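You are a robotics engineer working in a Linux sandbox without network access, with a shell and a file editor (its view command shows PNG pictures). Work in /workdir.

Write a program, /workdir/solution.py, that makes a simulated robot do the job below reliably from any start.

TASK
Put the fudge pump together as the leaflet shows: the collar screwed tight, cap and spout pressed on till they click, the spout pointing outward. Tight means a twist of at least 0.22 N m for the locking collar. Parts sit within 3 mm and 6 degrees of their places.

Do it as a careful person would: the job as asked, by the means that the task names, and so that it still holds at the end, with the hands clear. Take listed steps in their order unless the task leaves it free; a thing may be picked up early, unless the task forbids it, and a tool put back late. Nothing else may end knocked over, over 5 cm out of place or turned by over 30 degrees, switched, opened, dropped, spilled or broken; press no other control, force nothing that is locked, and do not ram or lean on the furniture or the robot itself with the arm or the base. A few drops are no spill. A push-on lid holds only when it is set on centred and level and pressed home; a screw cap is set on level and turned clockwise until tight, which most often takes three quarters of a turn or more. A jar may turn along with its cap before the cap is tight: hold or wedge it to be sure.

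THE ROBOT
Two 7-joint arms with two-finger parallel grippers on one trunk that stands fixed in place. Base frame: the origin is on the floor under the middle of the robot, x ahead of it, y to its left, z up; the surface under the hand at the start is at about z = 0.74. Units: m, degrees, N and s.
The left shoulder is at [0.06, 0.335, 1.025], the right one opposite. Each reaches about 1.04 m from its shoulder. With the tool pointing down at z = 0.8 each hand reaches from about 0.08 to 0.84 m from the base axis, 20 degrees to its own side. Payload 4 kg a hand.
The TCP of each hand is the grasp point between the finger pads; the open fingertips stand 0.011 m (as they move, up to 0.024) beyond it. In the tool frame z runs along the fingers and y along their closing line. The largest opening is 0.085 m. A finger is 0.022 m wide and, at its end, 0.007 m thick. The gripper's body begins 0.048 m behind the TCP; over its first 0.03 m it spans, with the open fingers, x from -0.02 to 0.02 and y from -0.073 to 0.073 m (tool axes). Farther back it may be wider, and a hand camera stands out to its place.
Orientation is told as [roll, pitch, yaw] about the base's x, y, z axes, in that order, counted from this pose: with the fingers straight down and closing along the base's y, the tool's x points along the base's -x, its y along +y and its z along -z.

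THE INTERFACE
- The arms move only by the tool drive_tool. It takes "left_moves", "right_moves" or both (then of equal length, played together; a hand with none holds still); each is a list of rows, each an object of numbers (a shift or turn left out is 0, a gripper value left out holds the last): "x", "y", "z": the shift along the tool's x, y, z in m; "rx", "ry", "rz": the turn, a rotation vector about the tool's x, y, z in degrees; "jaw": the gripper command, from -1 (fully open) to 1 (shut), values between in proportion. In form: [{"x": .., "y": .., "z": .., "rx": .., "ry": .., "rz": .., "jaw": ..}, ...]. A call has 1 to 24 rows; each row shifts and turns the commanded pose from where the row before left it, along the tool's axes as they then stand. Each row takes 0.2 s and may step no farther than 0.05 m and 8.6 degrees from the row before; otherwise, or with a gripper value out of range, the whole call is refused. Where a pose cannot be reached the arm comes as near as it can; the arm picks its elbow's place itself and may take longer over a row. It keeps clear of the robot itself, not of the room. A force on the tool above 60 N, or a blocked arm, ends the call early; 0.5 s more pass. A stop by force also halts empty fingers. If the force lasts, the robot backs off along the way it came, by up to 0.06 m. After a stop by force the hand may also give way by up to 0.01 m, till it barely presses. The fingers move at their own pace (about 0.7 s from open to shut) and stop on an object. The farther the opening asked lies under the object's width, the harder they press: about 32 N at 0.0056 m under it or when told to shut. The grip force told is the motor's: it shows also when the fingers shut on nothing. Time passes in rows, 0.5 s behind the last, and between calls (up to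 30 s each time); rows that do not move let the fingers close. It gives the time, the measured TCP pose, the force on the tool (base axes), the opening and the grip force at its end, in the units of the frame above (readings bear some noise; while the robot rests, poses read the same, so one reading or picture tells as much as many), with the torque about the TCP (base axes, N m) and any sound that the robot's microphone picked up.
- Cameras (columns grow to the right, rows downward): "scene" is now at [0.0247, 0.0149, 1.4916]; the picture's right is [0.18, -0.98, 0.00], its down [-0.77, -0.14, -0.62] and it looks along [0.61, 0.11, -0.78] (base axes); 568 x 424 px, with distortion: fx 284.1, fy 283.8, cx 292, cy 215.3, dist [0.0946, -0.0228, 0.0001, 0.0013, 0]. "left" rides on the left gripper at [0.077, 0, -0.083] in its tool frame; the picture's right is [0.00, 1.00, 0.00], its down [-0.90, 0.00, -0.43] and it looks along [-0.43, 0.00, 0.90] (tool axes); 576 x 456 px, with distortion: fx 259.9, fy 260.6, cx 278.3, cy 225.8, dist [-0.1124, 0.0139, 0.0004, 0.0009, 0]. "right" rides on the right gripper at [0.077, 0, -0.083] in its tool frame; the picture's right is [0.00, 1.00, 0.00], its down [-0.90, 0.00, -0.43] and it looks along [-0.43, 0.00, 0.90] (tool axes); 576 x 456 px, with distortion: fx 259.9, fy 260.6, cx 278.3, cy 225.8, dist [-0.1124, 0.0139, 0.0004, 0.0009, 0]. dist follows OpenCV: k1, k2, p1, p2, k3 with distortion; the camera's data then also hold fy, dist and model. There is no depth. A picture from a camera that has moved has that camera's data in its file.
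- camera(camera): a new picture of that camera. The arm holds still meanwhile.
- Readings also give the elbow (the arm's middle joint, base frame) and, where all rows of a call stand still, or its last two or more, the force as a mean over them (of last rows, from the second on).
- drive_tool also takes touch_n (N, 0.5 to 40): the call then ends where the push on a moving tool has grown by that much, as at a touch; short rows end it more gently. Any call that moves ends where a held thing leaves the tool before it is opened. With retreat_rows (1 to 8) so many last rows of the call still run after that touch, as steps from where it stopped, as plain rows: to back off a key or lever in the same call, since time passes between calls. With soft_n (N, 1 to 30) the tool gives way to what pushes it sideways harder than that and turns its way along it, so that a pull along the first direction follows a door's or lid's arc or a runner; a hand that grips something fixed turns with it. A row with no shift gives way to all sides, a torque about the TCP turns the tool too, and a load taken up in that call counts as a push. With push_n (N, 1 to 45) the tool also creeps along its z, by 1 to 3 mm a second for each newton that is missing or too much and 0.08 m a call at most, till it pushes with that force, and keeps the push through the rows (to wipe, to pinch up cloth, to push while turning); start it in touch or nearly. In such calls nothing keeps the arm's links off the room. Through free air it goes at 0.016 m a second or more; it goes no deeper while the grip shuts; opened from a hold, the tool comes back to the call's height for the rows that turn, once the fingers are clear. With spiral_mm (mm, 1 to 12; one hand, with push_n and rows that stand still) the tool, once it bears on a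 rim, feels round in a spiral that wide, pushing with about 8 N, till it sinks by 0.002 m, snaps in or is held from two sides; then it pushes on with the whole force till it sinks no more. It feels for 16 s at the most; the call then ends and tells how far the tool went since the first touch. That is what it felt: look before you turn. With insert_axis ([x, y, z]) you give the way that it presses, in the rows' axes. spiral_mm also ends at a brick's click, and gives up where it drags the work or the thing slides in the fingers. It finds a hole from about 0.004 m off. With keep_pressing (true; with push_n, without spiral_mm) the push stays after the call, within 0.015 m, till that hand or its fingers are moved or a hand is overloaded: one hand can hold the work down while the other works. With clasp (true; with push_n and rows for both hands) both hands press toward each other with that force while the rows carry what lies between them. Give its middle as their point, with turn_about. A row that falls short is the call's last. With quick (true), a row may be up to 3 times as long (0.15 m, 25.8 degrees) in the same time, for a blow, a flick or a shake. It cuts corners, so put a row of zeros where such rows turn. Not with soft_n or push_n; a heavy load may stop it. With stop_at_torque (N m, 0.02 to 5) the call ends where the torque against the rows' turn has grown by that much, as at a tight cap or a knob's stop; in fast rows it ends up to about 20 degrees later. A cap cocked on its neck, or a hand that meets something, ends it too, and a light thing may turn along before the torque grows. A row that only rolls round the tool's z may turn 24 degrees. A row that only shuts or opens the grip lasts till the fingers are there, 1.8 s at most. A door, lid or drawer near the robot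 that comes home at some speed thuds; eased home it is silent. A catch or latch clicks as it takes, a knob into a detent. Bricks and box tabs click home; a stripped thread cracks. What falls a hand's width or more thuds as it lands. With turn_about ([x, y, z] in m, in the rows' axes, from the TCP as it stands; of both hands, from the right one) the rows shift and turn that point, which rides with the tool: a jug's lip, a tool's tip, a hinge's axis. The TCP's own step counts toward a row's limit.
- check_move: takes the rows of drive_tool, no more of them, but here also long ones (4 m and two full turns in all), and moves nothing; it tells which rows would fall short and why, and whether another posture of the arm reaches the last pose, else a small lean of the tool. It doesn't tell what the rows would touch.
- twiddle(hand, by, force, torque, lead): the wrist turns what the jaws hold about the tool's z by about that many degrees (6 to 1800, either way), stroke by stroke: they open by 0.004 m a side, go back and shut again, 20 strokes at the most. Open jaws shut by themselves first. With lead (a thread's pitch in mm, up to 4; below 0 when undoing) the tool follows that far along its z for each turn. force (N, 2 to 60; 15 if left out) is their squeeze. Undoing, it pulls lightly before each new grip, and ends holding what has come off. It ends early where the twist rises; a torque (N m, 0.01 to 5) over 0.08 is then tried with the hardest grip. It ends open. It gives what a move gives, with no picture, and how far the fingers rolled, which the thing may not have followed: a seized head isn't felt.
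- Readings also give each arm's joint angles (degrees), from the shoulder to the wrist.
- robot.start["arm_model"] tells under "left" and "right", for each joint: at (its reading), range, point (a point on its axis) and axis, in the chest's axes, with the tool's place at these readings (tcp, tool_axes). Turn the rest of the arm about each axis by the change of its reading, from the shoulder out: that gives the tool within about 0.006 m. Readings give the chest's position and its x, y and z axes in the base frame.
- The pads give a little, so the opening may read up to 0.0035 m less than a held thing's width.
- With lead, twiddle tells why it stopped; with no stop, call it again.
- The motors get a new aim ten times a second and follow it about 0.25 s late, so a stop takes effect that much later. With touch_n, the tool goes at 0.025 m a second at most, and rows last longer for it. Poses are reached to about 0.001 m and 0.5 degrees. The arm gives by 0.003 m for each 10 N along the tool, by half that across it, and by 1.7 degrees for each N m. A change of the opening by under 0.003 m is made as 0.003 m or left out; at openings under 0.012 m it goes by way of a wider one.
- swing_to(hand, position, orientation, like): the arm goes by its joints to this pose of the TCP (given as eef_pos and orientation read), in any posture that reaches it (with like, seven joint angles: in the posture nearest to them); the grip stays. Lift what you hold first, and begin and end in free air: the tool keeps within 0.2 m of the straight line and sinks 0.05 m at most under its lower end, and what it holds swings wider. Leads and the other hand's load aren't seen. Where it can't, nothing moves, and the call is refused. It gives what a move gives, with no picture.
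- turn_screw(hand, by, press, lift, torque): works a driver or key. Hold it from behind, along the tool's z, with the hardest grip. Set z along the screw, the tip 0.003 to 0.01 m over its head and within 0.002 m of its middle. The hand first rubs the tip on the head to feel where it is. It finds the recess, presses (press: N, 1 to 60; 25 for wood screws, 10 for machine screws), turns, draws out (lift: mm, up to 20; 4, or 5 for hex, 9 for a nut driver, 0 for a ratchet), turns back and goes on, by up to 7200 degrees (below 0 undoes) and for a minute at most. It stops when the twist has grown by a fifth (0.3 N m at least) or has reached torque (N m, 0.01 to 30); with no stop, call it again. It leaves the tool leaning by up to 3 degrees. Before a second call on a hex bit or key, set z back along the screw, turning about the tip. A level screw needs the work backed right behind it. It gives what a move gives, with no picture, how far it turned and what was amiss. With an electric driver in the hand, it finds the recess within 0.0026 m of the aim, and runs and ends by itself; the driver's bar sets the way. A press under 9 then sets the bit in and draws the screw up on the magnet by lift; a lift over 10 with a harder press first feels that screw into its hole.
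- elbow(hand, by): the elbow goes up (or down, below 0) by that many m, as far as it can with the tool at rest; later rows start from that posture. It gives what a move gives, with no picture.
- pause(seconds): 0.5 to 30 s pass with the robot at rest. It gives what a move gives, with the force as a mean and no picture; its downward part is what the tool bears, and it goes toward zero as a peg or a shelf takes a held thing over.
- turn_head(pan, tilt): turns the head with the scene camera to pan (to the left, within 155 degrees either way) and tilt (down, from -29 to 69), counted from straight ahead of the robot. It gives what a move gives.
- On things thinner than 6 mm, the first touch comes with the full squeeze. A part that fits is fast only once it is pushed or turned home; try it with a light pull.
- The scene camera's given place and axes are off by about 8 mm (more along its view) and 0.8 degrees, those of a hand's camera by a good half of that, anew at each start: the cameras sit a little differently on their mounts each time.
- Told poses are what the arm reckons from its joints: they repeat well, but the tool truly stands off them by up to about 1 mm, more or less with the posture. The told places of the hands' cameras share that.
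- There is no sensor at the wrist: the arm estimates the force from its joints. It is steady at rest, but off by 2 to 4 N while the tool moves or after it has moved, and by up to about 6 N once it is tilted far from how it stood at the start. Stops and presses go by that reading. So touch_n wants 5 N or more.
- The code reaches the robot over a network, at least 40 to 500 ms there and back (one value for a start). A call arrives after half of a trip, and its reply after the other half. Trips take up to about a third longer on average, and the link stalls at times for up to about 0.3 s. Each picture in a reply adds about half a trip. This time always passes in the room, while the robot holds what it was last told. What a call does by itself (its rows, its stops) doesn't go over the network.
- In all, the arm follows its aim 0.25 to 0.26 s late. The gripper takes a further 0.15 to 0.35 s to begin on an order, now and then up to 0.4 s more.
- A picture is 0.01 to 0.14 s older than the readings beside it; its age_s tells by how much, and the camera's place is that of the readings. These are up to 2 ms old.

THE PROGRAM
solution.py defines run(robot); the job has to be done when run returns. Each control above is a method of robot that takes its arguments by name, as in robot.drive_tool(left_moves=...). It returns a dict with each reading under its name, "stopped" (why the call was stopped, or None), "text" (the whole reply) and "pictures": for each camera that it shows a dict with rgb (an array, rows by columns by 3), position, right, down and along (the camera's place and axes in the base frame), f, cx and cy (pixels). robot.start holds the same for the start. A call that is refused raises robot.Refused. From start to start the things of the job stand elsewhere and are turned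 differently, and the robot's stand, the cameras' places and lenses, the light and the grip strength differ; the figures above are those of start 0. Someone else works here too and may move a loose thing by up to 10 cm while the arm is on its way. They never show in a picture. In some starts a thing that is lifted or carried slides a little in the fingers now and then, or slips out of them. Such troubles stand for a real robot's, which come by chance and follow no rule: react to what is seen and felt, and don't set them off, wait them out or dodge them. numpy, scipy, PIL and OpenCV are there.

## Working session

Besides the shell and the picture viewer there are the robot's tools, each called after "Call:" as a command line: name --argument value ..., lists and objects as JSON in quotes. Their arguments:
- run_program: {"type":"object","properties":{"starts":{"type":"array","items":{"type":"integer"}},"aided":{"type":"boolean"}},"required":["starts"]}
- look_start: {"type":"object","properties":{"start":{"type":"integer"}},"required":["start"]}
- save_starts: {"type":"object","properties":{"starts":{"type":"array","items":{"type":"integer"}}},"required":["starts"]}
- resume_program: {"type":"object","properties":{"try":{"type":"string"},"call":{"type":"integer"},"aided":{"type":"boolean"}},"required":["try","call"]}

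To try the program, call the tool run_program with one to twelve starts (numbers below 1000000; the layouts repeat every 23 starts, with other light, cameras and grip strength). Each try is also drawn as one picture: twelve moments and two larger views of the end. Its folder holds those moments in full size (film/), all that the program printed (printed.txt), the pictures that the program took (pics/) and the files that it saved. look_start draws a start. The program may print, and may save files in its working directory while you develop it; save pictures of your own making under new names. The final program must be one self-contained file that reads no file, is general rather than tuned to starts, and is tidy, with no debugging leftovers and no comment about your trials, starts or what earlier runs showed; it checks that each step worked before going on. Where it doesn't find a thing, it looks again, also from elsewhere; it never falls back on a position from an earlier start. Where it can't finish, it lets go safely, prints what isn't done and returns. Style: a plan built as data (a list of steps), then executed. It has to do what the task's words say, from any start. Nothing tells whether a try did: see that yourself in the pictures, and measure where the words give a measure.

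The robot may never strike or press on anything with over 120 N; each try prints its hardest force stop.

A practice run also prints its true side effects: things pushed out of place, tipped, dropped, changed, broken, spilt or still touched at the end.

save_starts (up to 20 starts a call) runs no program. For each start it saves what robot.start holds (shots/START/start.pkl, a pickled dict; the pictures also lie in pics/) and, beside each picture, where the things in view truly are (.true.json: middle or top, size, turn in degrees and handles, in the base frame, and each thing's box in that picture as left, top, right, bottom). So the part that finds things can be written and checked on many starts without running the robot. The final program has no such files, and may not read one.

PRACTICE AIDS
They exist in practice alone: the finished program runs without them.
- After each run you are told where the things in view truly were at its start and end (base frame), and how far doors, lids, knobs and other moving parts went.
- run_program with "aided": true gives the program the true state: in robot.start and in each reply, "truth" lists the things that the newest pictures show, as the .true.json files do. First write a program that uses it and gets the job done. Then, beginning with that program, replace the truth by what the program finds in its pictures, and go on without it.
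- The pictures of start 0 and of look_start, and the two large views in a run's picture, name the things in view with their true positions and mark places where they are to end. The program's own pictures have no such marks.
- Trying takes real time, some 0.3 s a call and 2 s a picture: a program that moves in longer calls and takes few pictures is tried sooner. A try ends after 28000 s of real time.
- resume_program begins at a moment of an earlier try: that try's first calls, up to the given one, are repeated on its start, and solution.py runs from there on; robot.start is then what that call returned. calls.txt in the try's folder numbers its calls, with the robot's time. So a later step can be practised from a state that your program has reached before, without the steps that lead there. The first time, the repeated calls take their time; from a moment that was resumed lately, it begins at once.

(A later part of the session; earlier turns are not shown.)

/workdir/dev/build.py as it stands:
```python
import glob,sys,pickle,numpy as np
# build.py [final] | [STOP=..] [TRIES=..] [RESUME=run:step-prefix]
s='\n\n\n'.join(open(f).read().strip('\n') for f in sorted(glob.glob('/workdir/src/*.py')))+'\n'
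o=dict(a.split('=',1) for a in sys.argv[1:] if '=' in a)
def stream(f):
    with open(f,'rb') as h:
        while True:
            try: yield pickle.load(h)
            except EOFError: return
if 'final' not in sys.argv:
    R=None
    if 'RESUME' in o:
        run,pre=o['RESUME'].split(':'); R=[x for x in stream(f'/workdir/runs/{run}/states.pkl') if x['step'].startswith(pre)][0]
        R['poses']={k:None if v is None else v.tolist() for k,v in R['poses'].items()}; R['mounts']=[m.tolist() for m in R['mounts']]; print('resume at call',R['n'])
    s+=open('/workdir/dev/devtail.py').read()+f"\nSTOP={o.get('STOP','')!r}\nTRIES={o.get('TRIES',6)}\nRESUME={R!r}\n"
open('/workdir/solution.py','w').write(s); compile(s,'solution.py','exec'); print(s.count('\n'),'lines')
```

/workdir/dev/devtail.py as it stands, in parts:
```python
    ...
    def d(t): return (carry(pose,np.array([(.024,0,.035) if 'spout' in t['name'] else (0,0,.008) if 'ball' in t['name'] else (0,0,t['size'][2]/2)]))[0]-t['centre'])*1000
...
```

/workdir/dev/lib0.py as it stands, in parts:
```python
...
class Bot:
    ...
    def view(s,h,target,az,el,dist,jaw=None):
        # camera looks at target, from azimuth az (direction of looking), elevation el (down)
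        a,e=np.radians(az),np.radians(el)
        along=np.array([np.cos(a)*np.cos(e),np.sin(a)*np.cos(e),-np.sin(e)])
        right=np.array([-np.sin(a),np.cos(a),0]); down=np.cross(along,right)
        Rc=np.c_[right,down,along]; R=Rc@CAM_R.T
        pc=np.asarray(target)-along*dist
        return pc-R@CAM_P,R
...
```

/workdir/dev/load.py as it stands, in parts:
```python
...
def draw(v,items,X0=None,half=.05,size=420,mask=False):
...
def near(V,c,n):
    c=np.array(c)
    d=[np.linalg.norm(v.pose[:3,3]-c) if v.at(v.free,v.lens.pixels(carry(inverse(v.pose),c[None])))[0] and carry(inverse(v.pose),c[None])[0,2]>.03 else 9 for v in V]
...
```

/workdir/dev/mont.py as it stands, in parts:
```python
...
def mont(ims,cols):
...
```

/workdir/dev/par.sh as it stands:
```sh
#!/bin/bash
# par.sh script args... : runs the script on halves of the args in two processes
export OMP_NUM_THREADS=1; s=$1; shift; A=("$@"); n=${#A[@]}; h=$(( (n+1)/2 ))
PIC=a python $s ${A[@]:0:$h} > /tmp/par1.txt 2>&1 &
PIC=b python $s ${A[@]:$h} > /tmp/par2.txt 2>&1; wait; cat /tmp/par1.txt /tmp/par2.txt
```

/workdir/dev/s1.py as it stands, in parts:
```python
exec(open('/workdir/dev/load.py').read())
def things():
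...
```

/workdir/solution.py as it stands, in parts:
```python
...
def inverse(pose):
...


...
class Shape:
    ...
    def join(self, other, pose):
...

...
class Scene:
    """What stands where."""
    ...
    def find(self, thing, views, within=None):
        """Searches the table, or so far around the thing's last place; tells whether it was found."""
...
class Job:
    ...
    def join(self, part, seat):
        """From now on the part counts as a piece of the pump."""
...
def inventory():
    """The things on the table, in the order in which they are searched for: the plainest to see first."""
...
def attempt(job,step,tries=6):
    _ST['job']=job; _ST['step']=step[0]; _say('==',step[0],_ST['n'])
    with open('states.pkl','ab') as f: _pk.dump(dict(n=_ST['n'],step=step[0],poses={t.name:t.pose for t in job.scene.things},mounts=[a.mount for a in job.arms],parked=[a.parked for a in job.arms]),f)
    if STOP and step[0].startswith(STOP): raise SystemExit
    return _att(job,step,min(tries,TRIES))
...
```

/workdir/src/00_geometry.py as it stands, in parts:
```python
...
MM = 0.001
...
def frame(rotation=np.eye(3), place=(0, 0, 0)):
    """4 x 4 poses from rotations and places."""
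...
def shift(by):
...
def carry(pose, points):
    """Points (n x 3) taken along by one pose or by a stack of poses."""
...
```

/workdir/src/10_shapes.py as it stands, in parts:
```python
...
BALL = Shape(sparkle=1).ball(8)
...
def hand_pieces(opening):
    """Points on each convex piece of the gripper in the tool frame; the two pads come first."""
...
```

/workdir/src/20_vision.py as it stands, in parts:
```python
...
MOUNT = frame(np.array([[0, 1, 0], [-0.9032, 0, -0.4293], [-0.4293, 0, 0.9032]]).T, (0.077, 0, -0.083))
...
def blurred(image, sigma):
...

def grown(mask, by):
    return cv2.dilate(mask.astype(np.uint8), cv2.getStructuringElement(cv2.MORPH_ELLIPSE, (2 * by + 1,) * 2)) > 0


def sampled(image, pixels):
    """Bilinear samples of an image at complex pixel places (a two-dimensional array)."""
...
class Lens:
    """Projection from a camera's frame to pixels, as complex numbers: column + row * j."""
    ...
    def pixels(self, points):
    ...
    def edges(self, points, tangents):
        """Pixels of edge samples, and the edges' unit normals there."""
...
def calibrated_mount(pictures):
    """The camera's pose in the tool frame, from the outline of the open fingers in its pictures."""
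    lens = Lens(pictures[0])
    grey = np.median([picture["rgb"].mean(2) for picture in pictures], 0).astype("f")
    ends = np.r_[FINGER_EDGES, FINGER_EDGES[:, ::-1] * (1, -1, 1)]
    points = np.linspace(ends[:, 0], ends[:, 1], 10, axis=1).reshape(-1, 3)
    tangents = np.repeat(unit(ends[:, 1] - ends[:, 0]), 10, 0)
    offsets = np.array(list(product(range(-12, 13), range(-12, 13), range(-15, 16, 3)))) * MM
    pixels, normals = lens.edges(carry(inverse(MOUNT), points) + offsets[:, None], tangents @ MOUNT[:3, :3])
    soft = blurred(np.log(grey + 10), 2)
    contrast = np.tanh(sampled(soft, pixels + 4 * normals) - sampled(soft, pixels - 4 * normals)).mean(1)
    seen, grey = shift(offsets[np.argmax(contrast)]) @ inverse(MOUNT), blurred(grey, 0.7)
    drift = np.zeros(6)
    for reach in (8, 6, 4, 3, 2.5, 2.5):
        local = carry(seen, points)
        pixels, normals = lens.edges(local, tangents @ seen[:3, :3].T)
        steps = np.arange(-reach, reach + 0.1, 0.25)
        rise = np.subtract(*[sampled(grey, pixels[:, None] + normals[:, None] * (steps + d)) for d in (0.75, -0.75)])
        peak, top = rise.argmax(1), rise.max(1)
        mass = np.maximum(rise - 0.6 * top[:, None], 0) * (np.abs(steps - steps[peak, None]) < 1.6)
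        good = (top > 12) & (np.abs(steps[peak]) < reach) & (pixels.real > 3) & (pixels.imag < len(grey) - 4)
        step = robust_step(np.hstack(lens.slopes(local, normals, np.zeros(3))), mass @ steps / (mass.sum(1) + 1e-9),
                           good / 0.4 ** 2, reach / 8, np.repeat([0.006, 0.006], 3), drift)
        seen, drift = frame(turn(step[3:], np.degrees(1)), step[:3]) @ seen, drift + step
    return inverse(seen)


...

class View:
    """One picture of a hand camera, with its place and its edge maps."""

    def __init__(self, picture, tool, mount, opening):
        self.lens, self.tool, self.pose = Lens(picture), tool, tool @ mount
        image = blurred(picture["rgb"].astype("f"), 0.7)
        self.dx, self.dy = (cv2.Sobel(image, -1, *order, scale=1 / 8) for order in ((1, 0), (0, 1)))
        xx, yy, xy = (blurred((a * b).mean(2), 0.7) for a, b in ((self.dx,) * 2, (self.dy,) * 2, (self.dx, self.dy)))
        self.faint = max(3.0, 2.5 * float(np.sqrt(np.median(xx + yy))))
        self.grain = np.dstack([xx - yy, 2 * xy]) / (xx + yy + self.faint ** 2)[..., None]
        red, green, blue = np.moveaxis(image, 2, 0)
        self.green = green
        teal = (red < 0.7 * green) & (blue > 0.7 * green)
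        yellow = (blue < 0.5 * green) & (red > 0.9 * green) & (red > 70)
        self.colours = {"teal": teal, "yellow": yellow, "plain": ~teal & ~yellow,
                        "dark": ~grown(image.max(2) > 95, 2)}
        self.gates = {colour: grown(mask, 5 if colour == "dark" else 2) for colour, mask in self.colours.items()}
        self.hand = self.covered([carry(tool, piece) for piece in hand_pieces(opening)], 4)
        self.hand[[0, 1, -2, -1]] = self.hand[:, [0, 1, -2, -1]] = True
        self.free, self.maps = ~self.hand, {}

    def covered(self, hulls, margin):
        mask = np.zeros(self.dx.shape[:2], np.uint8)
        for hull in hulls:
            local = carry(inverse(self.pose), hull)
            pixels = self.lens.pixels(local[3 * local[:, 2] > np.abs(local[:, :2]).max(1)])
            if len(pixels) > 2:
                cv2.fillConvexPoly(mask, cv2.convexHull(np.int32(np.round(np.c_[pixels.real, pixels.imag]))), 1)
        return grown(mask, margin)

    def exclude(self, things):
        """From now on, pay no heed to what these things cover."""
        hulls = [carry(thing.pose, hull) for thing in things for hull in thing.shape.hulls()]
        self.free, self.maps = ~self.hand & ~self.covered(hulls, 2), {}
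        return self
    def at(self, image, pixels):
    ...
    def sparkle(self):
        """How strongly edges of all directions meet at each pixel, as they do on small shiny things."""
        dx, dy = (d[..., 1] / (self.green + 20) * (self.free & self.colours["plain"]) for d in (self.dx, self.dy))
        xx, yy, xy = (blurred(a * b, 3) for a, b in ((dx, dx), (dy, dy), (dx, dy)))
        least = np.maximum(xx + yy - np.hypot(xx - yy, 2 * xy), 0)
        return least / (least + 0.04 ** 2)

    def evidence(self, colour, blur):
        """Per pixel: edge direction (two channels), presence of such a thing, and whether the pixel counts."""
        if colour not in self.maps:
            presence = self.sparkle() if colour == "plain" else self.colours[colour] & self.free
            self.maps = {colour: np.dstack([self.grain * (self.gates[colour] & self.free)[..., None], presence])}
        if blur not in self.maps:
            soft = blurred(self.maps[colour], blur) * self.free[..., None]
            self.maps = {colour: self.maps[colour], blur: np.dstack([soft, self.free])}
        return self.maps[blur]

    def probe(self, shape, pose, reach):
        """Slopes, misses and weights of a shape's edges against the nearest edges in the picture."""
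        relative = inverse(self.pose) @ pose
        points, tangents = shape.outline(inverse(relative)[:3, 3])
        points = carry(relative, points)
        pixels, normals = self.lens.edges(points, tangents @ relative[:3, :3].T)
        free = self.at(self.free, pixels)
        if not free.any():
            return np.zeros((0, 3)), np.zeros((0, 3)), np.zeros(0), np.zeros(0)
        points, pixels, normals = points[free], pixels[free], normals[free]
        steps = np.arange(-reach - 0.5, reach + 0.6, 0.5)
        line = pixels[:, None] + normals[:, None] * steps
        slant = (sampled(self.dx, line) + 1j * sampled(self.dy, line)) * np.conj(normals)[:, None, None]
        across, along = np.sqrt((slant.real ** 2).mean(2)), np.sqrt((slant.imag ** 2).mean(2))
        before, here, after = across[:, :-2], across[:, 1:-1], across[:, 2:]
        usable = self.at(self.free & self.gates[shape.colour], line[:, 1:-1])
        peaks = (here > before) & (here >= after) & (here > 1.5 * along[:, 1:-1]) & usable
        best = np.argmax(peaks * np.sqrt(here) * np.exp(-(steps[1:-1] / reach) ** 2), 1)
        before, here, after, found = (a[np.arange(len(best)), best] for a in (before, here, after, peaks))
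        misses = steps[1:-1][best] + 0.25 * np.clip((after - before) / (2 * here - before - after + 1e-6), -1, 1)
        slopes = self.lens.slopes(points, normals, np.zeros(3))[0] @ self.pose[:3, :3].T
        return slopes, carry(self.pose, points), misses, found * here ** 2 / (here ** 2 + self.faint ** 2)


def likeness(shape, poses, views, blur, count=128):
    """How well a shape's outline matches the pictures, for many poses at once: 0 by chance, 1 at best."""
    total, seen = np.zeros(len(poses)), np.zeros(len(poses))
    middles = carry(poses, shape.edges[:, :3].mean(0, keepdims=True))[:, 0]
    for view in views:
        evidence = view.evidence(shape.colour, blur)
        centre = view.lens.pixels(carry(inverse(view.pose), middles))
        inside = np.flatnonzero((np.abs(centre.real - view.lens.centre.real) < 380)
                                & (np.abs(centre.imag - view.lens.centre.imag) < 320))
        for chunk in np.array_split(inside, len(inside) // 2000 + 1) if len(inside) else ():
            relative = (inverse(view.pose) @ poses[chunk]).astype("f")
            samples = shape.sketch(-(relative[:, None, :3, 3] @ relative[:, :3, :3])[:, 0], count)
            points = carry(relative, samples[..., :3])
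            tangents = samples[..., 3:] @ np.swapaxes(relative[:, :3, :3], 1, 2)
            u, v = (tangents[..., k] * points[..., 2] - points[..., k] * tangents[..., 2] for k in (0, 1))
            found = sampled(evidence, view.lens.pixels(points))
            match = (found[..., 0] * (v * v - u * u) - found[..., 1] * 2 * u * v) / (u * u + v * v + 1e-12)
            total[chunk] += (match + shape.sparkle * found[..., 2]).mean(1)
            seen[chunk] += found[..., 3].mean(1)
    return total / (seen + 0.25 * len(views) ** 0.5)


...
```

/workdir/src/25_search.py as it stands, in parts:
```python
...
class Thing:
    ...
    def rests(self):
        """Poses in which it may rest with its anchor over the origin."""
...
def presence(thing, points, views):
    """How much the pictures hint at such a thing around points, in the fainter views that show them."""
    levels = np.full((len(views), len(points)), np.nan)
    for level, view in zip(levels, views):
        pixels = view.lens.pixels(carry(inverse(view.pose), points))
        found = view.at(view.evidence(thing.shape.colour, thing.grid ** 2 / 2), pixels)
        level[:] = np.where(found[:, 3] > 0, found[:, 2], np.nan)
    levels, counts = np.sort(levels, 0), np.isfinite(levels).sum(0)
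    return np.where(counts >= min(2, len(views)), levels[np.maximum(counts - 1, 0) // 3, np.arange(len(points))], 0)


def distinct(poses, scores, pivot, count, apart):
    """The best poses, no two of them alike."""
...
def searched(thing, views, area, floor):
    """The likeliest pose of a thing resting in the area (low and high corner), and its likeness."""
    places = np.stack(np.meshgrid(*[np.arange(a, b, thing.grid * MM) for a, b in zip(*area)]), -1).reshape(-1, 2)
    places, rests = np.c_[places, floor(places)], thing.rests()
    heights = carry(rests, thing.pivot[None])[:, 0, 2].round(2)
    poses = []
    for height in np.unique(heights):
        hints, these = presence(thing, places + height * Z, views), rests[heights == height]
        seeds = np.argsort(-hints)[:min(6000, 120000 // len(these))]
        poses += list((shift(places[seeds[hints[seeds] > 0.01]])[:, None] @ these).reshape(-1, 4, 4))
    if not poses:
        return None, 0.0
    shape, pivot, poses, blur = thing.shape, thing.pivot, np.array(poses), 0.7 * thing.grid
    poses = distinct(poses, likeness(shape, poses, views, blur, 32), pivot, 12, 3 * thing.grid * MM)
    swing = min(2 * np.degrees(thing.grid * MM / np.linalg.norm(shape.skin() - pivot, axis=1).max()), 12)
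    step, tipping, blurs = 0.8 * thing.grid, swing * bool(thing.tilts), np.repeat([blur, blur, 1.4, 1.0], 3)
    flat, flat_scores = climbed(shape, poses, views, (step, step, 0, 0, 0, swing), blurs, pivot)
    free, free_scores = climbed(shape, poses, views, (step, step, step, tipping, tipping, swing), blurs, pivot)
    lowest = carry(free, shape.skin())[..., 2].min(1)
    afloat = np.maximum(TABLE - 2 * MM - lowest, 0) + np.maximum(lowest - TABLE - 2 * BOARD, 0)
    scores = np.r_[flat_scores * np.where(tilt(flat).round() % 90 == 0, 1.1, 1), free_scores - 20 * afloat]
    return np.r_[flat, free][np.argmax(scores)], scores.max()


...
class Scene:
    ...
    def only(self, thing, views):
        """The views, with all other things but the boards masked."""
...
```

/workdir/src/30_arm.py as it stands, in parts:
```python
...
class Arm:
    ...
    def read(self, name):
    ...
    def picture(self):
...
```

```bash
cd /workdir && python - <<'EOF'
import re
p='src/20_vision.py'; s=open(p).read()
a=s.index('class View:'); b=s.index('    def covered(self')
s=s[:a]+'''class View:
    """One picture of a hand camera, with its place and its edge maps. Maps are kept as 16-bit fixed-point numbers."""
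    COLOURS = ("teal", "yellow", "plain", "dark")
    LEVEL, ONE = 64, 8192

    def __init__(self, picture, tool, mount, opening):
        self.lens, self.tool, self.pose = Lens(picture), tool, tool @ mount
        image = blurred(picture["rgb"].astype("f"), 0.7)
        dx, dy = gradients(image)
        xx, yy, xy = (blurred((a * b).mean(2), 0.7) for a, b in ((dx, dx), (dy, dy), (dx, dy)))
        self.faint = max(3.0, 2.5 * float(np.sqrt(np.median(xx + yy))))
        self.image = np.int16(self.LEVEL * image)
        self.grain = np.int16(self.ONE * np.dstack([xx - yy, 2 * xy]) / (xx + yy + self.faint ** 2)[..., None])
        red, green, blue = np.moveaxis(image, 2, 0)
        teal = (red < 0.7 * green) & (blue > 0.7 * green)
        yellow = (blue < 0.5 * green) & (red > 0.9 * green) & (red > 70)
        masks = [teal, yellow, ~teal & ~yellow, ~grown(image.max(2) > 95, 2)]
        self.flags = np.packbits(np.dstack(masks + list(map(grown, masks, (2, 2, 2, 5)))), 2, "little")[..., 0]
        self.hand = self.covered([carry(tool, piece) for piece in hand_pieces(opening)], 4)
        self.hand[[0, 1, -2, -1]] = self.hand[:, [0, 1, -2, -1]] = True
        self.free, self.maps = ~self.hand, {}

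    def coloured(self, colour, nearly=False):
        """The free pixels that have a colour, or that lie next to it."""
        return self.free & (self.flags & 1 << self.COLOURS.index(colour) + 4 * nearly > 0)

'''+s[b:]
s=s.replace("np.zeros(self.dx.shape[:2], np.uint8)","np.zeros_like(self.flags)")
s=s.replace('''        dx, dy = (d[..., 1] / (self.green + 20) * (self.free & self.colours["plain"]) for d in (self.dx, self.dy))
''','''        green = self.image[..., 1] / np.float32(self.LEVEL)
        dx, dy = (slope / (green + 20) * self.coloured("plain") for slope in gradients(green))
''')
s=s.replace('''            presence = self.sparkle() if colour == "plain" else self.colours[colour] & self.free
            self.maps = {colour: np.dstack([self.grain * (self.gates[colour] & self.free)[..., None], presence])}
''','''            hint = np.int16(self.ONE * (self.sparkle() if colour == "plain" else self.coloured(colour)))
            self.maps = {colour: np.dstack([self.grain * self.coloured(colour, True)[..., None], hint])}
''')
s=s.replace('''            soft = blurred(self.maps[colour], blur) * self.free[..., None]
            self.maps = {colour: self.maps[colour], blur: np.dstack([soft, self.free])}
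''','''            soft = np.dstack([blurred(self.maps[colour], blur), np.full(self.free.shape, self.ONE, np.int16)])
            self.maps = {colour: self.maps[colour], blur: soft * self.free[..., None]}
''')
s=s.replace('''        steps = np.arange(-reach - 0.5, reach + 0.6, 0.5)
        line = pixels[:, None] + normals[:, None] * steps
        slant = (sampled(self.dx, line) + 1j * sampled(self.dy, line)) * np.conj(normals)[:, None, None]
        across, along = np.sqrt((slant.real ** 2).mean(2)), np.sqrt((slant.imag ** 2).mean(2))
        before, here, after = across[:, :-2], across[:, 1:-1], across[:, 2:]
        usable = self.at(self.free & self.gates[shape.colour], line[:, 1:-1])
        peaks = (here > before) & (here >= after) & (here > 1.5 * along[:, 1:-1]) & usable
        best = np.argmax(peaks * np.sqrt(here) * np.exp(-(steps[1:-1] / reach) ** 2), 1)
        before, here, after, found = (a[np.arange(len(best)), best] for a in (before, here, after, peaks))
        misses = steps[1:-1][best] + 0.25 * np.clip((after - before) / (2 * here - before - after + 1e-6), -1, 1)
''','''        steps = np.arange(-reach - 1.5, reach + 1.6, 0.5)
        left, mid, right = (sampled(self.image, pixels[:, None] + normals[:, None] * (steps + aside)) / self.LEVEL
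                            for aside in (-1j, 0, 1j))
        profile, steps = (left + 2 * mid + right) / 4, steps[3:-3]
        across, along = (np.sqrt((change ** 2).mean(2)) / 2
                         for change in (profile[:, 4:] - profile[:, :-4], (right - left)[:, 3:-3]))
        before, here, after = across[:, :-2], across[:, 1:-1], across[:, 2:]
        usable = self.at(self.coloured(shape.colour, True), pixels[:, None] + normals[:, None] * steps)
        peaks = (here > before) & (here >= after) & (here > 1.5 * along) & usable
        best = np.argmax(peaks * np.sqrt(here) * np.exp(-(steps / reach) ** 2), 1)
        before, here, after, found = (a[np.arange(len(best)), best] for a in (before, here, after, peaks))
        misses = steps[best] + 0.25 * np.clip((after - before) / (2 * here - before - after + 1e-6), -1, 1)
''')
s=s.replace("found = sampled(evidence, view.lens.pixels(points))\n","found = sampled(evidence, view.lens.pixels(points)) / np.float32(view.ONE)\n")
s=s.replace('''def grown(mask, by):''','''def gradients(image):
    return [cv2.Sobel(image, -1, *order, scale=1 / 8) for order in ((1, 0), (0, 1))]


def grown(mask, by):''')
open(p,'w').write(s)
p='src/25_search.py'; s=open(p).read()
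s=s.replace("found[:, 3] > 0, found[:, 2], np.nan)","found[:, 3] > 0, found[:, 2] / view.ONE, np.nan)")
s=s.replace('''    poses = []
    for height in np.unique(heights):
        hints, these = presence(thing, places + height * Z, views), rests[heights == height]
        seeds = np.argsort(-hints)[:min(6000, 120000 // len(these))]
        poses += list((shift(places[seeds[hints[seeds] > 0.01]])[:, None] @ these).reshape(-1, 4, 4))
    if not poses:
        return None, 0.0
    shape, pivot, poses, blur = thing.shape, thing.pivot, np.array(poses), 0.7 * thing.grid
    poses = distinct(poses, likeness(shape, poses, views, blur, 32), pivot, 12, 3 * thing.grid * MM)
''','''    shape, pivot, blur = thing.shape, thing.pivot, 0.7 * thing.grid

    def best_of(poses):
        return distinct(poses, likeness(shape, poses, views, blur, 32), pivot, 12, 3 * thing.grid * MM)

    poses = []
    for height in np.unique(heights):
        hints, these = presence(thing, places + height * Z, views), rests[heights == height]
        seeds = np.argsort(-hints)[:min(6000, 120000 // len(these), (hints > 0.01).sum())]
        if len(seeds):
            poses.append(best_of((shift(places[seeds])[:, None] @ these).reshape(-1, 4, 4)))
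    if not poses:
        return None, 0.0
    poses = best_of(np.concatenate(poses))
''')
open(p,'w').write(s)
EOF
OMP_NUM_THREADS=1 python dev/mem.py 018_start3
```

```text
base [80, 80]
views [156, 263]
leaflet [223, 263] None 1.6s
small board [224, 263] [ 0.04 -0.37 -0.46  0.    0.   -0.03] 2.8s
large board [224, 263] [ 0.77  0.16 -0.2   0.    0.   -0.49] 2.7s
body [224, 263] [ 0.2  -0.27 -0.31  0.    0.    0.26] 2.4s
cover [226, 263] [ 0.17 -0.24  0.36  8.3   9.    0.66] 6.0s
first ring [226, 263] [  0.66  -0.28  -0.19   0.     0.   -74.09] 1.0s
second ring [226, 263] [  0.24  -0.3   -0.08   0.     0.   -80.86] 0.8s
cap [226, 263] [  0.25  -0.05  -0.26   0.     0.   -11.75] 1.3s
collar [226, 263] [ 0.48 -0.26 -0.32  0.    0.   79.84] 1.7s
plunger [235, 263] [   0.88   -0.14   -0.24    0.      0.   -145.62] 2.8s
spout [235, 263] [ -0.41   0.12  -0.43 101.83 101.     0.87] 4.5s
spring [237, 263] [  1.46   0.33   0.34   0.     0.   154.58] 2.4s
first ball [237, 263] [-0.94  0.46  3.03  0.    0.   68.91] 1.0s
second ball [237, 263] [-1.89  0.59  0.65  0.    0.    5.28] 0.9s
```

```bash
cd /workdir && python - <<'EOF'
p='src/20_vision.py'; s=open(p).read()
s=s.replace("lens.edges(carry(inverse(MOUNT), points) + offsets[:, None], tangents @ MOUNT[:3, :3])","lens.edges(carry(inverse(MOUNT), points[1::3]) + offsets[:, None], tangents[1::3] @ MOUNT[:3, :3])")
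open(p,'w').write(s)
EOF
cat > dev/s2.py <<'EOF'
exec(open('/workdir/dev/load.py').read())
import os
os.makedirs('/workdir/dev/poses',exist_ok=True)
for run in sys.argv[1:]:
    L=looks(run); V,M=surveyviews(L); S=Scene(inventory()); T=alltruth(L); out=[]
    for th in S.things:
        ok=S.find(th,V); e=err(th,T)
        if not ok: out.append(f'{th.name} MISSING')
        elif e is not None and (np.abs(e[:3]).max()>2 or abs(e[3]-e[4])>3 and 'ball' not in th.name): out.append(f'{th.name} {e.round(1)}')
    print(run,rss(),'; '.join(out),flush=True)
    pickle.dump(dict(poses={t.name:t.pose for t in S.things},truth=T,mounts=M),open(f'/workdir/dev/poses/{int(run.split("start")[1])%23}.pkl','wb'))
    del V,L
EOF
python dev/build.py STOP="find" && sed -i 's/if STOP and step\[0\].startswith(STOP): raise SystemExit/if STOP and step[0].startswith(STOP):\n        if STOP=="find": job.survey()\n        raise SystemExit/' solution.py && tail -25 solution.py | head -12; time dev/par.sh dev/s2.py 018_start{0,1,2,3,4,5,6,7,8,9,10,11}
```

```text
1641 lines
        if STOP=="find": job.survey()
        raise SystemExit
    return _att(job,step,min(tries,TRIES))
_init=Setback.__init__
def _si(self,m): _say(' SETBACK',m[:200]); _init(self,m)
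Setback.__init__=_si
_run=run
def run(robot):
    try:
        if RESUME: return _resume(robot)
        _run(robot)
    except SystemExit: pass
018_start0 [235, 235] spout [ -0.4   1.7   1.4  96.2 101.   -0.2]; spring [ 0.   2.9 -0.1  0.   0.  80.2]; first ball [ -2.9   2.7  -1.2   0.    0.  164.9]
018_start1 [240, 240] second ball [ 3.1  1.8  0.8  0.   0.  34.3]
018_start2 [240, 240] first ball [  0.4  -0.    2.8   0.    0.  -33.7]; second ball [  3.4   0.3   0.7   0.    0.  104.8]
018_start3 [243, 243] first ball [-0.9  0.5  3.   0.   0.  68.9]
018_start4 [242, 244] spout [  1.1  -0.8  -1.6  99.1 103.    4.9]; second ball [ -2.3   0.1   0.7   0.    0.  -83.4]
018_start5 [242, 246] second ball [-0.5  2.1  0.7  0.   0.  35.4]
018_start6 [235, 235] second ring [   0.5    0.7   -0.8  153.2   27.  -130.5]; second ball [ -3.    0.8   0.8   0.    0.  -28.2]
018_start7 [238, 240] collar [  1.2   1.5   0.5   4.3  10.  140.5]; first ball [ -2.6  -2.   -1.4   0.    0.  137.9]
018_start8 [239, 242] second ball [   3.8    1.2    0.7    0.     0.  -139.4]
018_start9 [235, 243] spout [  0.6   0.3  -0.4  99.9 103.   -0.4]; second ball [  3.8   0.4   0.7   0.    0.  170.1]
018_start10 [237, 244] 
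018_start11 [210, 244] spout [  0.6   1.1   2.6  98.  101.    0.3]; second ball [ 7.6  5.2 -1.3  0.   0.   2.8]
real	3m4.506s
user	6m0.355s
sys	0m0.407s
```

Call:
run_program --starts '[12,13,14,15,16,17,18,19,20,21,22]' --aided true

```text
start 12: the program ran to its end; ended at 91 s after 55 calls; force stops 0; side effects: none; picture: runs/019_start12/film.png
truly, at the start (base frame, m): large valve ball middle [0.495, 0.003, 0.749], turned -13.0 degrees; pump spring middle [0.753, -0.073, 0.765], turned 79.0 degrees; pump plunger middle [0.768, 0.179, 0.752], turned -85.0 degrees; pump cover middle [0.65, 0.309, 0.762], turned -72.0 degrees; portion ring middle [0.466, -0.199, 0.747], turned 127.0 degrees; portion ring middle [0.497, -0.277, 0.747], turned -68.0 degrees; small valve ball middle [0.587, -0.405, 0.747], turned -132.0 degrees; locking collar middle [0.52, -0.068, 0.757], turned 60.0 degrees; plunger cap middle [0.645, -0.407, 0.757], turned -97.0 degrees; pump spout middle [0.674, -0.274, 0.762], turned -26.0 degrees; pump body middle [0.65, -0.012, 0.798], turned -90.0 degrees; large drying board middle [0.59, 0.228, 0.751], turned -90.0 degrees; small drying board middle [0.65, -0.245, 0.772], turned -90.0 degrees; fudge pump leaflet middle [0.913, -0.028, 0.873], turned -98.0 degrees
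truly, at the end (base frame, m): large valve ball middle [0.495, 0.003, 0.749], turned -13.0 degrees; pump spring middle [0.753, -0.073, 0.765], turned 79.0 degrees; pump plunger middle [0.768, 0.179, 0.752], turned -85.0 degrees; pump cover middle [0.65, 0.309, 0.762], turned -72.0 degrees; portion ring middle [0.466, -0.199, 0.747], turned 127.0 degrees; portion ring middle [0.497, -0.277, 0.747], turned -68.0 degrees; small valve ball middle [0.587, -0.405, 0.747], turned -132.0 degrees; locking collar middle [0.52, -0.068, 0.757], turned 60.0 degrees; plunger cap middle [0.645, -0.407, 0.757], turned -97.0 degrees; pump spout middle [0.674, -0.274, 0.762], turned -26.0 degrees; small drying board middle [0.65, -0.245, 0.772], turned -90.0 degrees; large drying board middle [0.59, 0.228, 0.751], turned -90.0 degrees

start 13: the program ran to its end; ended at 82 s after 54 calls; force stops 0; side effects: none; picture: runs/019_start13/film.png
truly, at the start (base frame, m): large valve ball middle [0.581, -0.249, 0.757], turned 0.0 degrees; pump spring middle [0.633, 0.138, 0.765], turned -67.0 degrees; pump plunger middle [0.443, 0.231, 0.799], turned -123.0 degrees; pump cover middle [0.751, 0.382, 0.759], turned -118.0 degrees; portion ring middle [0.508, 0.091, 0.747], turned 120.0 degrees; portion ring middle [0.772, -0.219, 0.747], turned -74.0 degrees; locking collar middle [0.776, -0.146, 0.757], turned 5.0 degrees; plunger cap middle [0.483, -0.084, 0.757], turned -129.0 degrees; pump spout middle [0.726, -0.266, 0.752], turned -67.0 degrees; small drying board middle [0.637, -0.167, 0.772], turned -86.0 degrees; pump body middle [0.65, 0.038, 0.798], turned -90.0 degrees; large drying board middle [0.664, 0.295, 0.751], turned -93.0 degrees
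truly, at the end (base frame, m): large valve ball middle [0.581, -0.249, 0.757], turned 0.0 degrees; pump spring middle [0.633, 0.138, 0.765], turned -67.0 degrees; pump plunger middle [0.443, 0.231, 0.799], turned -123.0 degrees; pump cover middle [0.751, 0.382, 0.759], turned -118.0 degrees; portion ring middle [0.508, 0.091, 0.747], turned 120.0 degrees; portion ring middle [0.772, -0.219, 0.747], turned -74.0 degrees; locking collar middle [0.776, -0.146, 0.757], turned 5.0 degrees; plunger cap middle [0.483, -0.084, 0.757], turned -129.0 degrees; pump spout middle [0.726, -0.266, 0.752], turned -67.0 degrees; small drying board middle [0.637, -0.167, 0.772], turned -86.0 degrees; large drying board middle [0.664, 0.295, 0.751], turned -93.0 degrees

start 14: the program ran to its end; ended at 87 s after 54 calls; force stops 0; side effects: none; picture: runs/019_start14/film.png
truly, at the start (base frame, m): large valve ball middle [0.493, 0.011, 0.749], turned -101.0 degrees; pump spring middle [0.759, 0.235, 0.765], turned -8.0 degrees; pump plunger middle [0.537, 0.103, 0.799], turned 9.0 degrees; pump cover middle [0.601, 0.425, 0.765], turned -57.0 degrees; portion ring middle [0.76, -0.321, 0.747], turned -145.0 degrees; portion ring middle [0.497, -0.099, 0.747], turned -16.0 degrees; small valve ball middle [0.723, -0.003, 0.747], turned 133.0 degrees; locking collar middle [0.625, -0.026, 0.763], turned -126.0 degrees; plunger cap middle [0.661, -0.153, 0.764], turned -136.0 degrees; pump spout middle [0.799, -0.201, 0.751], turned 49.0 degrees; small drying board middle [0.65, -0.145, 0.772], turned -90.0 degrees; pump body middle [0.65, 0.088, 0.798], turned -90.0 degrees; large drying board middle [0.596, 0.363, 0.751], turned -110.0 degrees
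truly, at the end (base frame, m): large valve ball middle [0.493, 0.011, 0.749], turned -101.0 degrees; pump spring middle [0.759, 0.235, 0.765], turned -8.0 degrees; pump plunger middle [0.537, 0.103, 0.799], turned 9.0 degrees; pump cover middle [0.601, 0.425, 0.765], turned -57.0 degrees; portion ring middle [0.76, -0.321, 0.747], turned -145.0 degrees; portion ring middle [0.497, -0.099, 0.747], turned -16.0 degrees; small valve ball middle [0.723, -0.003, 0.747], turned 133.0 degrees; locking collar middle [0.625, -0.026, 0.763], turned -126.0 degrees; plunger cap middle [0.661, -0.153, 0.764], turned -136.0 degrees; pump spout middle [0.799, -0.201, 0.751], turned 49.0 degrees; small drying board middle [0.65, -0.145, 0.772], turned -90.0 degrees; large drying board middle [0.596, 0.363, 0.751], turned -110.0 degrees

start 15: the program ran to its end; ended at 78 s after 54 calls; force stops 0; side effects: none; picture: runs/019_start15/film.png
truly, at the start (base frame, m): large valve ball middle [0.475, -0.089, 0.749], turned 134.0 degrees; pump spring middle [0.815, 0.056, 0.765], turned 172.0 degrees; pump plunger middle [0.556, 0.194, 0.799], turned 168.0 degrees; pump cover middle [0.668, 0.449, 0.759], turned 63.0 degrees; portion ring middle [0.695, -0.138, 0.755], turned 159.0 degrees; portion ring middle [0.802, -0.261, 0.753], turned 44.0 degrees; small valve ball middle [0.558, 0.03, 0.747], turned -89.0 degrees; locking collar middle [0.682, -0.228, 0.765], turned -168.0 degrees; plunger cap middle [0.585, -0.134, 0.757], turned 56.0 degrees; pump spout middle [0.58, -0.036, 0.751], turned -174.0 degrees; pump body middle [0.7, 0.038, 0.798], turned -90.0 degrees
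truly, at the end (base frame, m): large valve ball middle [0.475, -0.089, 0.749], turned 134.0 degrees; pump spring middle [0.815, 0.056, 0.765], turned 172.0 degrees; pump plunger middle [0.556, 0.194, 0.799], turned 168.0 degrees; pump cover middle [0.668, 0.449, 0.759], turned 63.0 degrees; portion ring middle [0.695, -0.138, 0.755], turned 159.0 degrees; portion ring middle [0.802, -0.261, 0.753], turned 44.0 degrees; locking collar middle [0.682, -0.228, 0.765], turned -168.0 degrees; plunger cap middle [0.585, -0.134, 0.757], turned 56.0 degrees; pump spout middle [0.58, -0.036, 0.751], turned -174.0 degrees; small drying board middle [0.717, -0.19, 0.772], turned -90.0 degrees

start 16: the program ran to its end; ended at 92 s after 55 calls; force stops 0; side effects: none; picture: runs/019_start16/film.png
truly, at the start (base frame, m): large valve ball middle [0.669, -0.248, 0.757], turned 136.0 degrees; pump spring middle [0.801, 0.211, 0.756], turned 57.0 degrees; pump plunger middle [0.461, 0.197, 0.799], turned -130.0 degrees; pump cover middle [0.726, 0.407, 0.763], turned -10.0 degrees; portion ring middle [0.646, -0.129, 0.755], turned -119.0 degrees; portion ring middle [0.605, -0.312, 0.752], turned 121.0 degrees; small valve ball middle [0.618, -0.361, 0.747], turned 28.0 degrees; locking collar middle [0.717, -0.375, 0.757], turned -170.0 degrees; plunger cap middle [0.813, -0.238, 0.757], turned 121.0 degrees; pump spout middle [0.511, -0.108, 0.751], turned -93.0 degrees; pump body middle [0.65, 0.038, 0.798], turned -90.0 degrees; small drying board middle [0.65, -0.195, 0.772], turned -90.0 degrees
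truly, at the end (base frame, m): pump spring middle [0.801, 0.211, 0.756], turned 57.0 degrees; pump plunger middle [0.461, 0.197, 0.799], turned -130.0 degrees; pump cover middle [0.726, 0.407, 0.763], turned -10.0 degrees; portion ring middle [0.646, -0.129, 0.755], turned -119.0 degrees; portion ring middle [0.605, -0.312, 0.752], turned 121.0 degrees; small valve ball middle [0.618, -0.361, 0.747], turned 28.0 degrees; locking collar middle [0.717, -0.375, 0.757], turned -170.0 degrees; plunger cap middle [0.813, -0.238, 0.757], turned 121.0 degrees; pump spout middle [0.511, -0.108, 0.751], turned -93.0 degrees; small drying board middle [0.65, -0.195, 0.772], turned -90.0 degrees

start 17: the program ran to its end; ended at 75 s after 55 calls; force stops 0; side effects: none; picture: runs/019_start17/film.png
truly, at the start (base frame, m): large valve ball middle [0.553, -0.356, 0.749], turned 107.0 degrees; pump spring middle [0.751, 0.184, 0.765], turned 92.0 degrees; pump plunger middle [0.551, 0.118, 0.799], turned 8.0 degrees; pump cover middle [0.551, 0.411, 0.762], turned 2.0 degrees; portion ring middle [0.528, 0.018, 0.747], turned 89.0 degrees; portion ring middle [0.562, -0.263, 0.752], turned -45.0 degrees; small valve ball middle [0.67, -0.077, 0.761], turned -63.0 degrees; locking collar middle [0.769, 0.006, 0.757], turned 173.0 degrees; plunger cap middle [0.896, -0.179, 0.757], turned 95.0 degrees; pump spout middle [0.675, -0.308, 0.752], turned 124.0 degrees; pump body middle [0.65, 0.088, 0.798], turned -90.0 degrees; small drying board middle [0.64, -0.161, 0.772], turned -86.0 degrees; large drying board middle [0.563, 0.31, 0.751], turned -104.0 degrees
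truly, at the end (base frame, m): large valve ball middle [0.553, -0.356, 0.749], turned 107.0 degrees; pump spring middle [0.751, 0.184, 0.765], turned 92.0 degrees; pump plunger middle [0.551, 0.118, 0.799], turned 8.0 degrees; pump cover middle [0.551, 0.411, 0.762], turned 2.0 degrees; portion ring middle [0.528, 0.018, 0.747], turned 89.0 degrees; portion ring middle [0.562, -0.263, 0.752], turned -45.0 degrees; locking collar middle [0.769, 0.006, 0.757], turned 173.0 degrees; plunger cap middle [0.896, -0.179, 0.757], turned 95.0 degrees; pump spout middle [0.675, -0.308, 0.752], turned 124.0 degrees; small drying board middle [0.64, -0.161, 0.772], turned -86.0 degrees; large drying board middle [0.563, 0.31, 0.751], turned -104.0 degrees

start 18: the program ran to its end; ended at 83 s after 56 calls; force stops 0; side effects: none; picture: runs/019_start18/film.png
truly, at the start (base frame, m): large valve ball middle [0.768, -0.424, 0.749], turned -36.0 degrees; pump spring middle [0.574, 0.043, 0.765], turned 17.0 degrees; pump plunger middle [0.782, -0.113, 0.799], turned -33.0 degrees; pump cover middle [0.514, 0.308, 0.761], turned -139.0 degrees; portion ring middle [0.494, -0.185, 0.747], turned 44.0 degrees; portion ring middle [0.619, -0.207, 0.755], turned -149.0 degrees; small valve ball middle [0.628, -0.376, 0.755], turned -119.0 degrees; locking collar middle [0.78, 0.032, 0.757], turned 70.0 degrees; plunger cap middle [0.505, -0.073, 0.757], turned -99.0 degrees; pump spout middle [0.649, -0.454, 0.751], turned -151.0 degrees; large drying board middle [0.592, 0.214, 0.751], turned -73.0 degrees; pump body middle [0.65, -0.062, 0.798], turned -90.0 degrees; small drying board middle [0.634, -0.3, 0.772], turned -93.0 degrees
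truly, at the end (base frame, m): large valve ball middle [0.768, -0.424, 0.749], turned -36.0 degrees; pump spring middle [0.574, 0.043, 0.765], turned 17.0 degrees; pump plunger middle [0.782, -0.113, 0.799], turned -33.0 degrees; pump cover middle [0.514, 0.308, 0.761], turned -139.0 degrees; portion ring middle [0.494, -0.185, 0.747], turned 44.0 degrees; portion ring middle [0.619, -0.207, 0.755], turned -149.0 degrees; small valve ball middle [0.628, -0.376, 0.755], turned -119.0 degrees; locking collar middle [0.78, 0.032, 0.757], turned 70.0 degrees; plunger cap middle [0.505, -0.073, 0.757], turned -99.0 degrees; pump spout middle [0.649, -0.454, 0.751], turned -151.0 degrees; small drying board middle [0.634, -0.3, 0.772], turned -93.0 degrees; pump body middle [0.65, -0.062, 0.798], turned -90.0 degrees; large drying board middle [0.592, 0.214, 0.751], turned -73.0 degrees

start 19: the program ran to its end; ended at 74 s after 54 calls; force stops 0; side effects: none; picture: runs/019_start19/film.png
truly, at the start (base frame, m): large valve ball middle [0.747, 0.111, 0.749], turned -143.0 degrees; pump spring middle [0.755, 0.197, 0.765], turned -119.0 degrees; pump plunger middle [0.526, 0.162, 0.799], turned -114.0 degrees; pump cover middle [0.579, 0.365, 0.761], turned 0.0 degrees; portion ring middle [0.481, -0.252, 0.747], turned 15.0 degrees; portion ring middle [0.806, -0.169, 0.747], turned -54.0 degrees; small valve ball middle [0.535, -0.011, 0.747], turned -146.0 degrees; locking collar middle [0.752, 0.037, 0.757], turned 11.0 degrees; plunger cap middle [0.446, 0.048, 0.757], turned 125.0 degrees; pump spout middle [0.669, -0.36, 0.751], turned -138.0 degrees; large drying board middle [0.65, 0.285, 0.751], turned -90.0 degrees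; pump body middle [0.65, 0.038, 0.798], turned -90.0 degrees; small drying board middle [0.65, -0.195, 0.772], turned -90.0 degrees
truly, at the end (base frame, m): pump spring middle [0.755, 0.197, 0.765], turned -119.0 degrees; pump plunger middle [0.526, 0.162, 0.799], turned -114.0 degrees; pump cover middle [0.579, 0.365, 0.761], turned 0.0 degrees; portion ring middle [0.481, -0.252, 0.747], turned 15.0 degrees; small valve ball middle [0.535, -0.011, 0.747], turned -146.0 degrees; locking collar middle [0.752, 0.037, 0.757], turned 11.0 degrees; plunger cap middle [0.446, 0.048, 0.757], turned 125.0 degrees; pump spout middle [0.669, -0.36, 0.751], turned -138.0 degrees; small drying board middle [0.65, -0.195, 0.772], turned -90.0 degrees; large drying board middle [0.65, 0.285, 0.751], turned -90.0 degrees

start 20: the program ran to its end; ended at 89 s after 54 calls; force stops 0; side effects: none; picture: runs/019_start20/film.png
truly, at the start (base frame, m): large valve ball middle [0.698, -0.199, 0.757], turned 165.0 degrees; pump spring middle [0.689, 0.084, 0.765], turned 14.0 degrees; pump plunger middle [0.552, -0.018, 0.799], turned -169.0 degrees; pump cover middle [0.544, 0.288, 0.763], turned -11.0 degrees; portion ring middle [0.538, -0.093, 0.747], turned 28.0 degrees; portion ring middle [0.697, -0.354, 0.755], turned -68.0 degrees; small valve ball middle [0.676, -0.455, 0.747], turned -155.0 degrees; locking collar middle [0.52, -0.453, 0.757], turned -94.0 degrees; plunger cap middle [0.765, -0.009, 0.757], turned 18.0 degrees; pump spout middle [0.613, -0.256, 0.755], turned 164.0 degrees; large drying board middle [0.543, 0.192, 0.751], turned -79.0 degrees; pump body middle [0.65, -0.062, 0.798], turned -90.0 degrees; small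 drying board middle [0.703, -0.309, 0.772], turned -87.0 degrees
truly, at the end (base frame, m): pump spring middle [0.689, 0.084, 0.765], turned 14.0 degrees; pump plunger middle [0.552, -0.018, 0.799], turned -169.0 degrees; pump cover middle [0.544, 0.288, 0.763], turned -11.0 degrees; portion ring middle [0.538, -0.093, 0.747], turned 28.0 degrees; locking collar middle [0.52, -0.453, 0.757], turned -94.0 degrees; plunger cap middle [0.765, -0.009, 0.757], turned 18.0 degrees; pump spout middle [0.613, -0.256, 0.755], turned 164.0 degrees; small drying board middle [0.703, -0.309, 0.772], turned -87.0 degrees; pump body middle [0.65, -0.062, 0.798], turned -90.0 degrees; large drying board middle [0.543, 0.192, 0.751], turned -79.0 degrees

start 21: the program ran to its end; ended at 82 s after 54 calls; force stops 0; side effects: none; picture: runs/019_start21/film.png
truly, at the start (base frame, m): large valve ball middle [0.635, -0.094, 0.757], turned 155.0 degrees; pump spring middle [0.408, 0.293, 0.765], turned 51.0 degrees; pump plunger middle [0.55, 0.133, 0.799], turned 115.0 degrees; pump cover middle [0.725, 0.546, 0.761], turned -140.0 degrees; portion ring middle [0.755, -0.154, 0.747], turned -36.0 degrees; portion ring middle [0.62, 0.05, 0.755], turned 1.0 degrees; small valve ball middle [0.633, 0.09, 0.747], turned 100.0 degrees; locking collar middle [0.48, -0.234, 0.757], turned -156.0 degrees; plunger cap middle [0.848, -0.066, 0.757], turned -99.0 degrees; pump spout middle [0.734, -0.042, 0.755], turned 79.0 degrees; pump body middle [0.65, 0.188, 0.798], turned -90.0 degrees; large drying board middle [0.677, 0.439, 0.751], turned -87.0 degrees; small drying board middle [0.628, -0.05, 0.772], turned -90.0 degrees
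truly, at the end (base frame, m): large valve ball middle [0.635, -0.094, 0.757], turned 155.0 degrees; pump spring middle [0.408, 0.293, 0.765], turned 51.0 degrees; pump plunger middle [0.55, 0.133, 0.799], turned 115.0 degrees; pump cover middle [0.725, 0.546, 0.761], turned -140.0 degrees; portion ring middle [0.62, 0.05, 0.755], turned 1.0 degrees; small valve ball middle [0.633, 0.09, 0.747], turned 100.0 degrees; locking collar middle [0.48, -0.234, 0.757], turned -156.0 degrees; plunger cap middle [0.848, -0.066, 0.757], turned -99.0 degrees; pump spout middle [0.734, -0.042, 0.755], turned 79.0 degrees; large drying board middle [0.677, 0.439, 0.751], turned -87.0 degrees; small drying board middle [0.628, -0.05, 0.772], turned -90.0 degrees

start 22: the program ran to its end; ended at 77 s after 55 calls; force stops 0; side effects: none; picture: runs/019_start22/film.png
truly, at the start (base frame, m): large valve ball middle [0.585, 0.094, 0.749], turned 9.0 degrees; pump spring middle [0.464, -0.006, 0.765], turned -109.0 degrees; pump plunger middle [0.493, 0.103, 0.799], turned -162.0 degrees; pump cover middle [0.644, 0.353, 0.761], turned -106.0 degrees; portion ring middle [0.493, -0.147, 0.747], turned 172.0 degrees; portion ring middle [0.68, -0.191, 0.755], turned -109.0 degrees; small valve ball middle [0.58, -0.392, 0.747], turned -87.0 degrees; locking collar middle [0.697, -0.357, 0.762], turned 139.0 degrees; plunger cap middle [0.504, -0.07, 0.757], turned -116.0 degrees; pump spout middle [0.779, -0.034, 0.751], turned -121.0 degrees; pump body middle [0.65, -0.012, 0.798], turned -90.0 degrees; small drying board middle [0.684, -0.227, 0.772], turned -92.0 degrees
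truly, at the end (base frame, m): large valve ball middle [0.585, 0.094, 0.749], turned 9.0 degrees; pump spring middle [0.464, -0.006, 0.765], turned -109.0 degrees; pump plunger middle [0.493, 0.103, 0.799], turned -162.0 degrees; pump cover middle [0.644, 0.353, 0.761], turned -106.0 degrees; portion ring middle [0.493, -0.147, 0.747], turned 172.0 degrees; portion ring middle [0.68, -0.191, 0.755], turned -109.0 degrees; small valve ball middle [0.58, -0.392, 0.747], turned -87.0 degrees; locking collar middle [0.697, -0.357, 0.762], turned 139.0 degrees; plunger cap middle [0.504, -0.07, 0.757], turned -116.0 degrees; pump spout middle [0.779, -0.034, 0.751], turned -121.0 degrees; small drying board middle [0.684, -0.227, 0.772], turned -92.0 degrees
```

```bash
cd /workdir && time dev/par.sh dev/s2.py 019_start{12,13,14,15,16,17,18,19,20,21,22}; head -12 runs/019_start13/calls.txt | cut -c1-200
```

```text
019_start12 [235, 235] spring [ 0.9  2.9  0.1  0.   0.  47.6]; first ball [  2.6   2.5   0.7   0.    0.  131.8]
019_start13 [238, 238] first ball [-1.5 -0.2  2.1  0.   0.  12.7]
019_start14 [242, 242] 
019_start15 [242, 243] second ball [ 3.5  0.7  0.8  0.   0.  96.7]
019_start16 [237, 246] 
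019_start17 [235, 246] 
019_start18 [242, 242] spout [ -0.2   0.3  -0.1 104.5 101.   -0.2]; second ball [  0.9   2.8   0.8   0.    0.  129.2]
019_start19 [242, 242] spout [  0.7   0.3  -1.3 104.3 101.   -2.2]; second ball [ 110.6 -356.3    0.8    0.     0.   129.3]
019_start20 [244, 244] first ball [  -0.3    1.     2.5    0.     0.  -166.2]; second ball [  2.6   3.1   0.8   0.    0.  128.6]
019_start21 [247, 247] cover [ 0.4  0.7 -2.3  8.7 10.  -0.3]; first ball [   2.3   -1.4    3.5    0.     0.  -156.7]; second ball [  3.6   0.2   0.7   0.    0.  -91.2]
019_start22 [247, 247] spring [  0.7   3.1  -0.    0.    0.  112.4]; first ball [ 3.3  2.2  0.7  0.   0.  93.1]
1 3.6 s swing_to
2 7.2 s swing_to
3 8.5 s pause
4 18.7 s swing_to
5 20.0 s pause
6 21.2 s pause
7 21.5 s camera
8 23.6 s swing_to
9 24.9 s pause
10 26.1 s pause
11 26.4 s camera
12 28.0 s swing_to
real	3m1.858s
user	5m36.584s
sys	0m0.402s
```

```bash
cd /workdir && cat > dev/v1.py <<'EOF'
exec(open('/workdir/dev/load.py').read())
L=looks('019_start19'); V,M=surveyviews(L); P=pickle.load(open('dev/poses/19.pkl','rb'))
S=Scene(inventory())
for t in S.things: t.pose=P['poses'][t.name]
print([ (t['name'],t['centre']) for t in P['truth'] if 'ball' in t['name']], S.named['first ball'].place,S.named['second ball'].place)
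b=S.named['second ball']; ims=[]
for c in ([.747,.111,.749],b.place):
    pose=frame(place=np.array(c)-.008*Z); S.only(b,V); print(likeness(BALL,pose[None],V,1.),[round(likeness(BALL,pose[None],[v],1.)[0],2) for v in V])
    ims+=[draw(v,[],c,.04,300,True) for v in near(V,c,5)]; ims+=[ims[0]*0]*(-len(ims)%5)
cv2.imwrite('/tmp/a.png',np.vstack([np.hstack(ims[:5]),np.hstack(ims[5:])]))
EOF
python dev/v1.py
```

```text
[('small valve ball', [0.535, -0.011, 0.747]), ('large valve ball', [0.747, 0.111, 0.749])] [0.75 0.11 0.75] [ 0.65 -0.37  0.75]
[-0.] [np.float64(0.0), np.float64(0.0), np.float64(0.0), np.float64(0.0), np.float64(0.0), np.float64(0.0), np.float64(0.0), np.float64(-0.0), np.float64(0.0), np.float64(0.0), np.float64(0.0), np.float64(0.0)]Traceback (most recent call last):
  File "/workdir/dev/v1.py", line 9, in <module>
    ims+=[draw(v,[],c,.04,300,True) for v in near(V,c,5)]; ims+=[ims[0]*0]*(-len(ims)%5)
                                                                 ~~~^^^
IndexError: list index out of range
```

```bash
cd /workdir && sed -i 's/for c in (\[.747,.111,.749\],b.place)/for c in ([.535,-.011,.747],b.place)/' dev/v1.py && python dev/v1.py
```

```text
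[('small valve ball', [0.535, -0.011, 0.747]), ('large valve ball', [0.747, 0.111, 0.749])] [0.75 0.11 0.75] [ 0.65 -0.37  0.75]
[0.49] [np.float64(0.4), np.float64(0.37), np.float64(0.0), np.float64(0.0), np.float64(0.0), np.float64(0.0), np.float64(0.55), np.float64(0.46), np.float64(0.0), np.float64(0.0), np.float64(0.54), np.float64(0.0)]
[0.49] [np.float64(0.0), np.float64(0.0), np.float64(0.0), np.float64(0.0), np.float64(0.0), np.float64(0.0), np.float64(0.0), np.float64(0.31), np.float64(0.46), np.float64(0.59), np.float64(0.51), np.float64(0.0)]Traceback (most recent call last):
  File "/workdir/dev/v1.py", line 10, in <module>
    cv2.imwrite('/tmp/a.png',np.vstack([np.hstack(ims[:5]),np.hstack(ims[5:])]))
                                                           ~~~~~~~~~^^^^^^^^^
    return _nx.concatenate(arrs, 1, dtype=dtype, casting=casting)
           ~~~~~~~~~~~~~~~^^^^^^^^^^^^^^^^^^^^^^^^^^^^^^^^^^^^^^^
ValueError: need at least one array to concatenate
```

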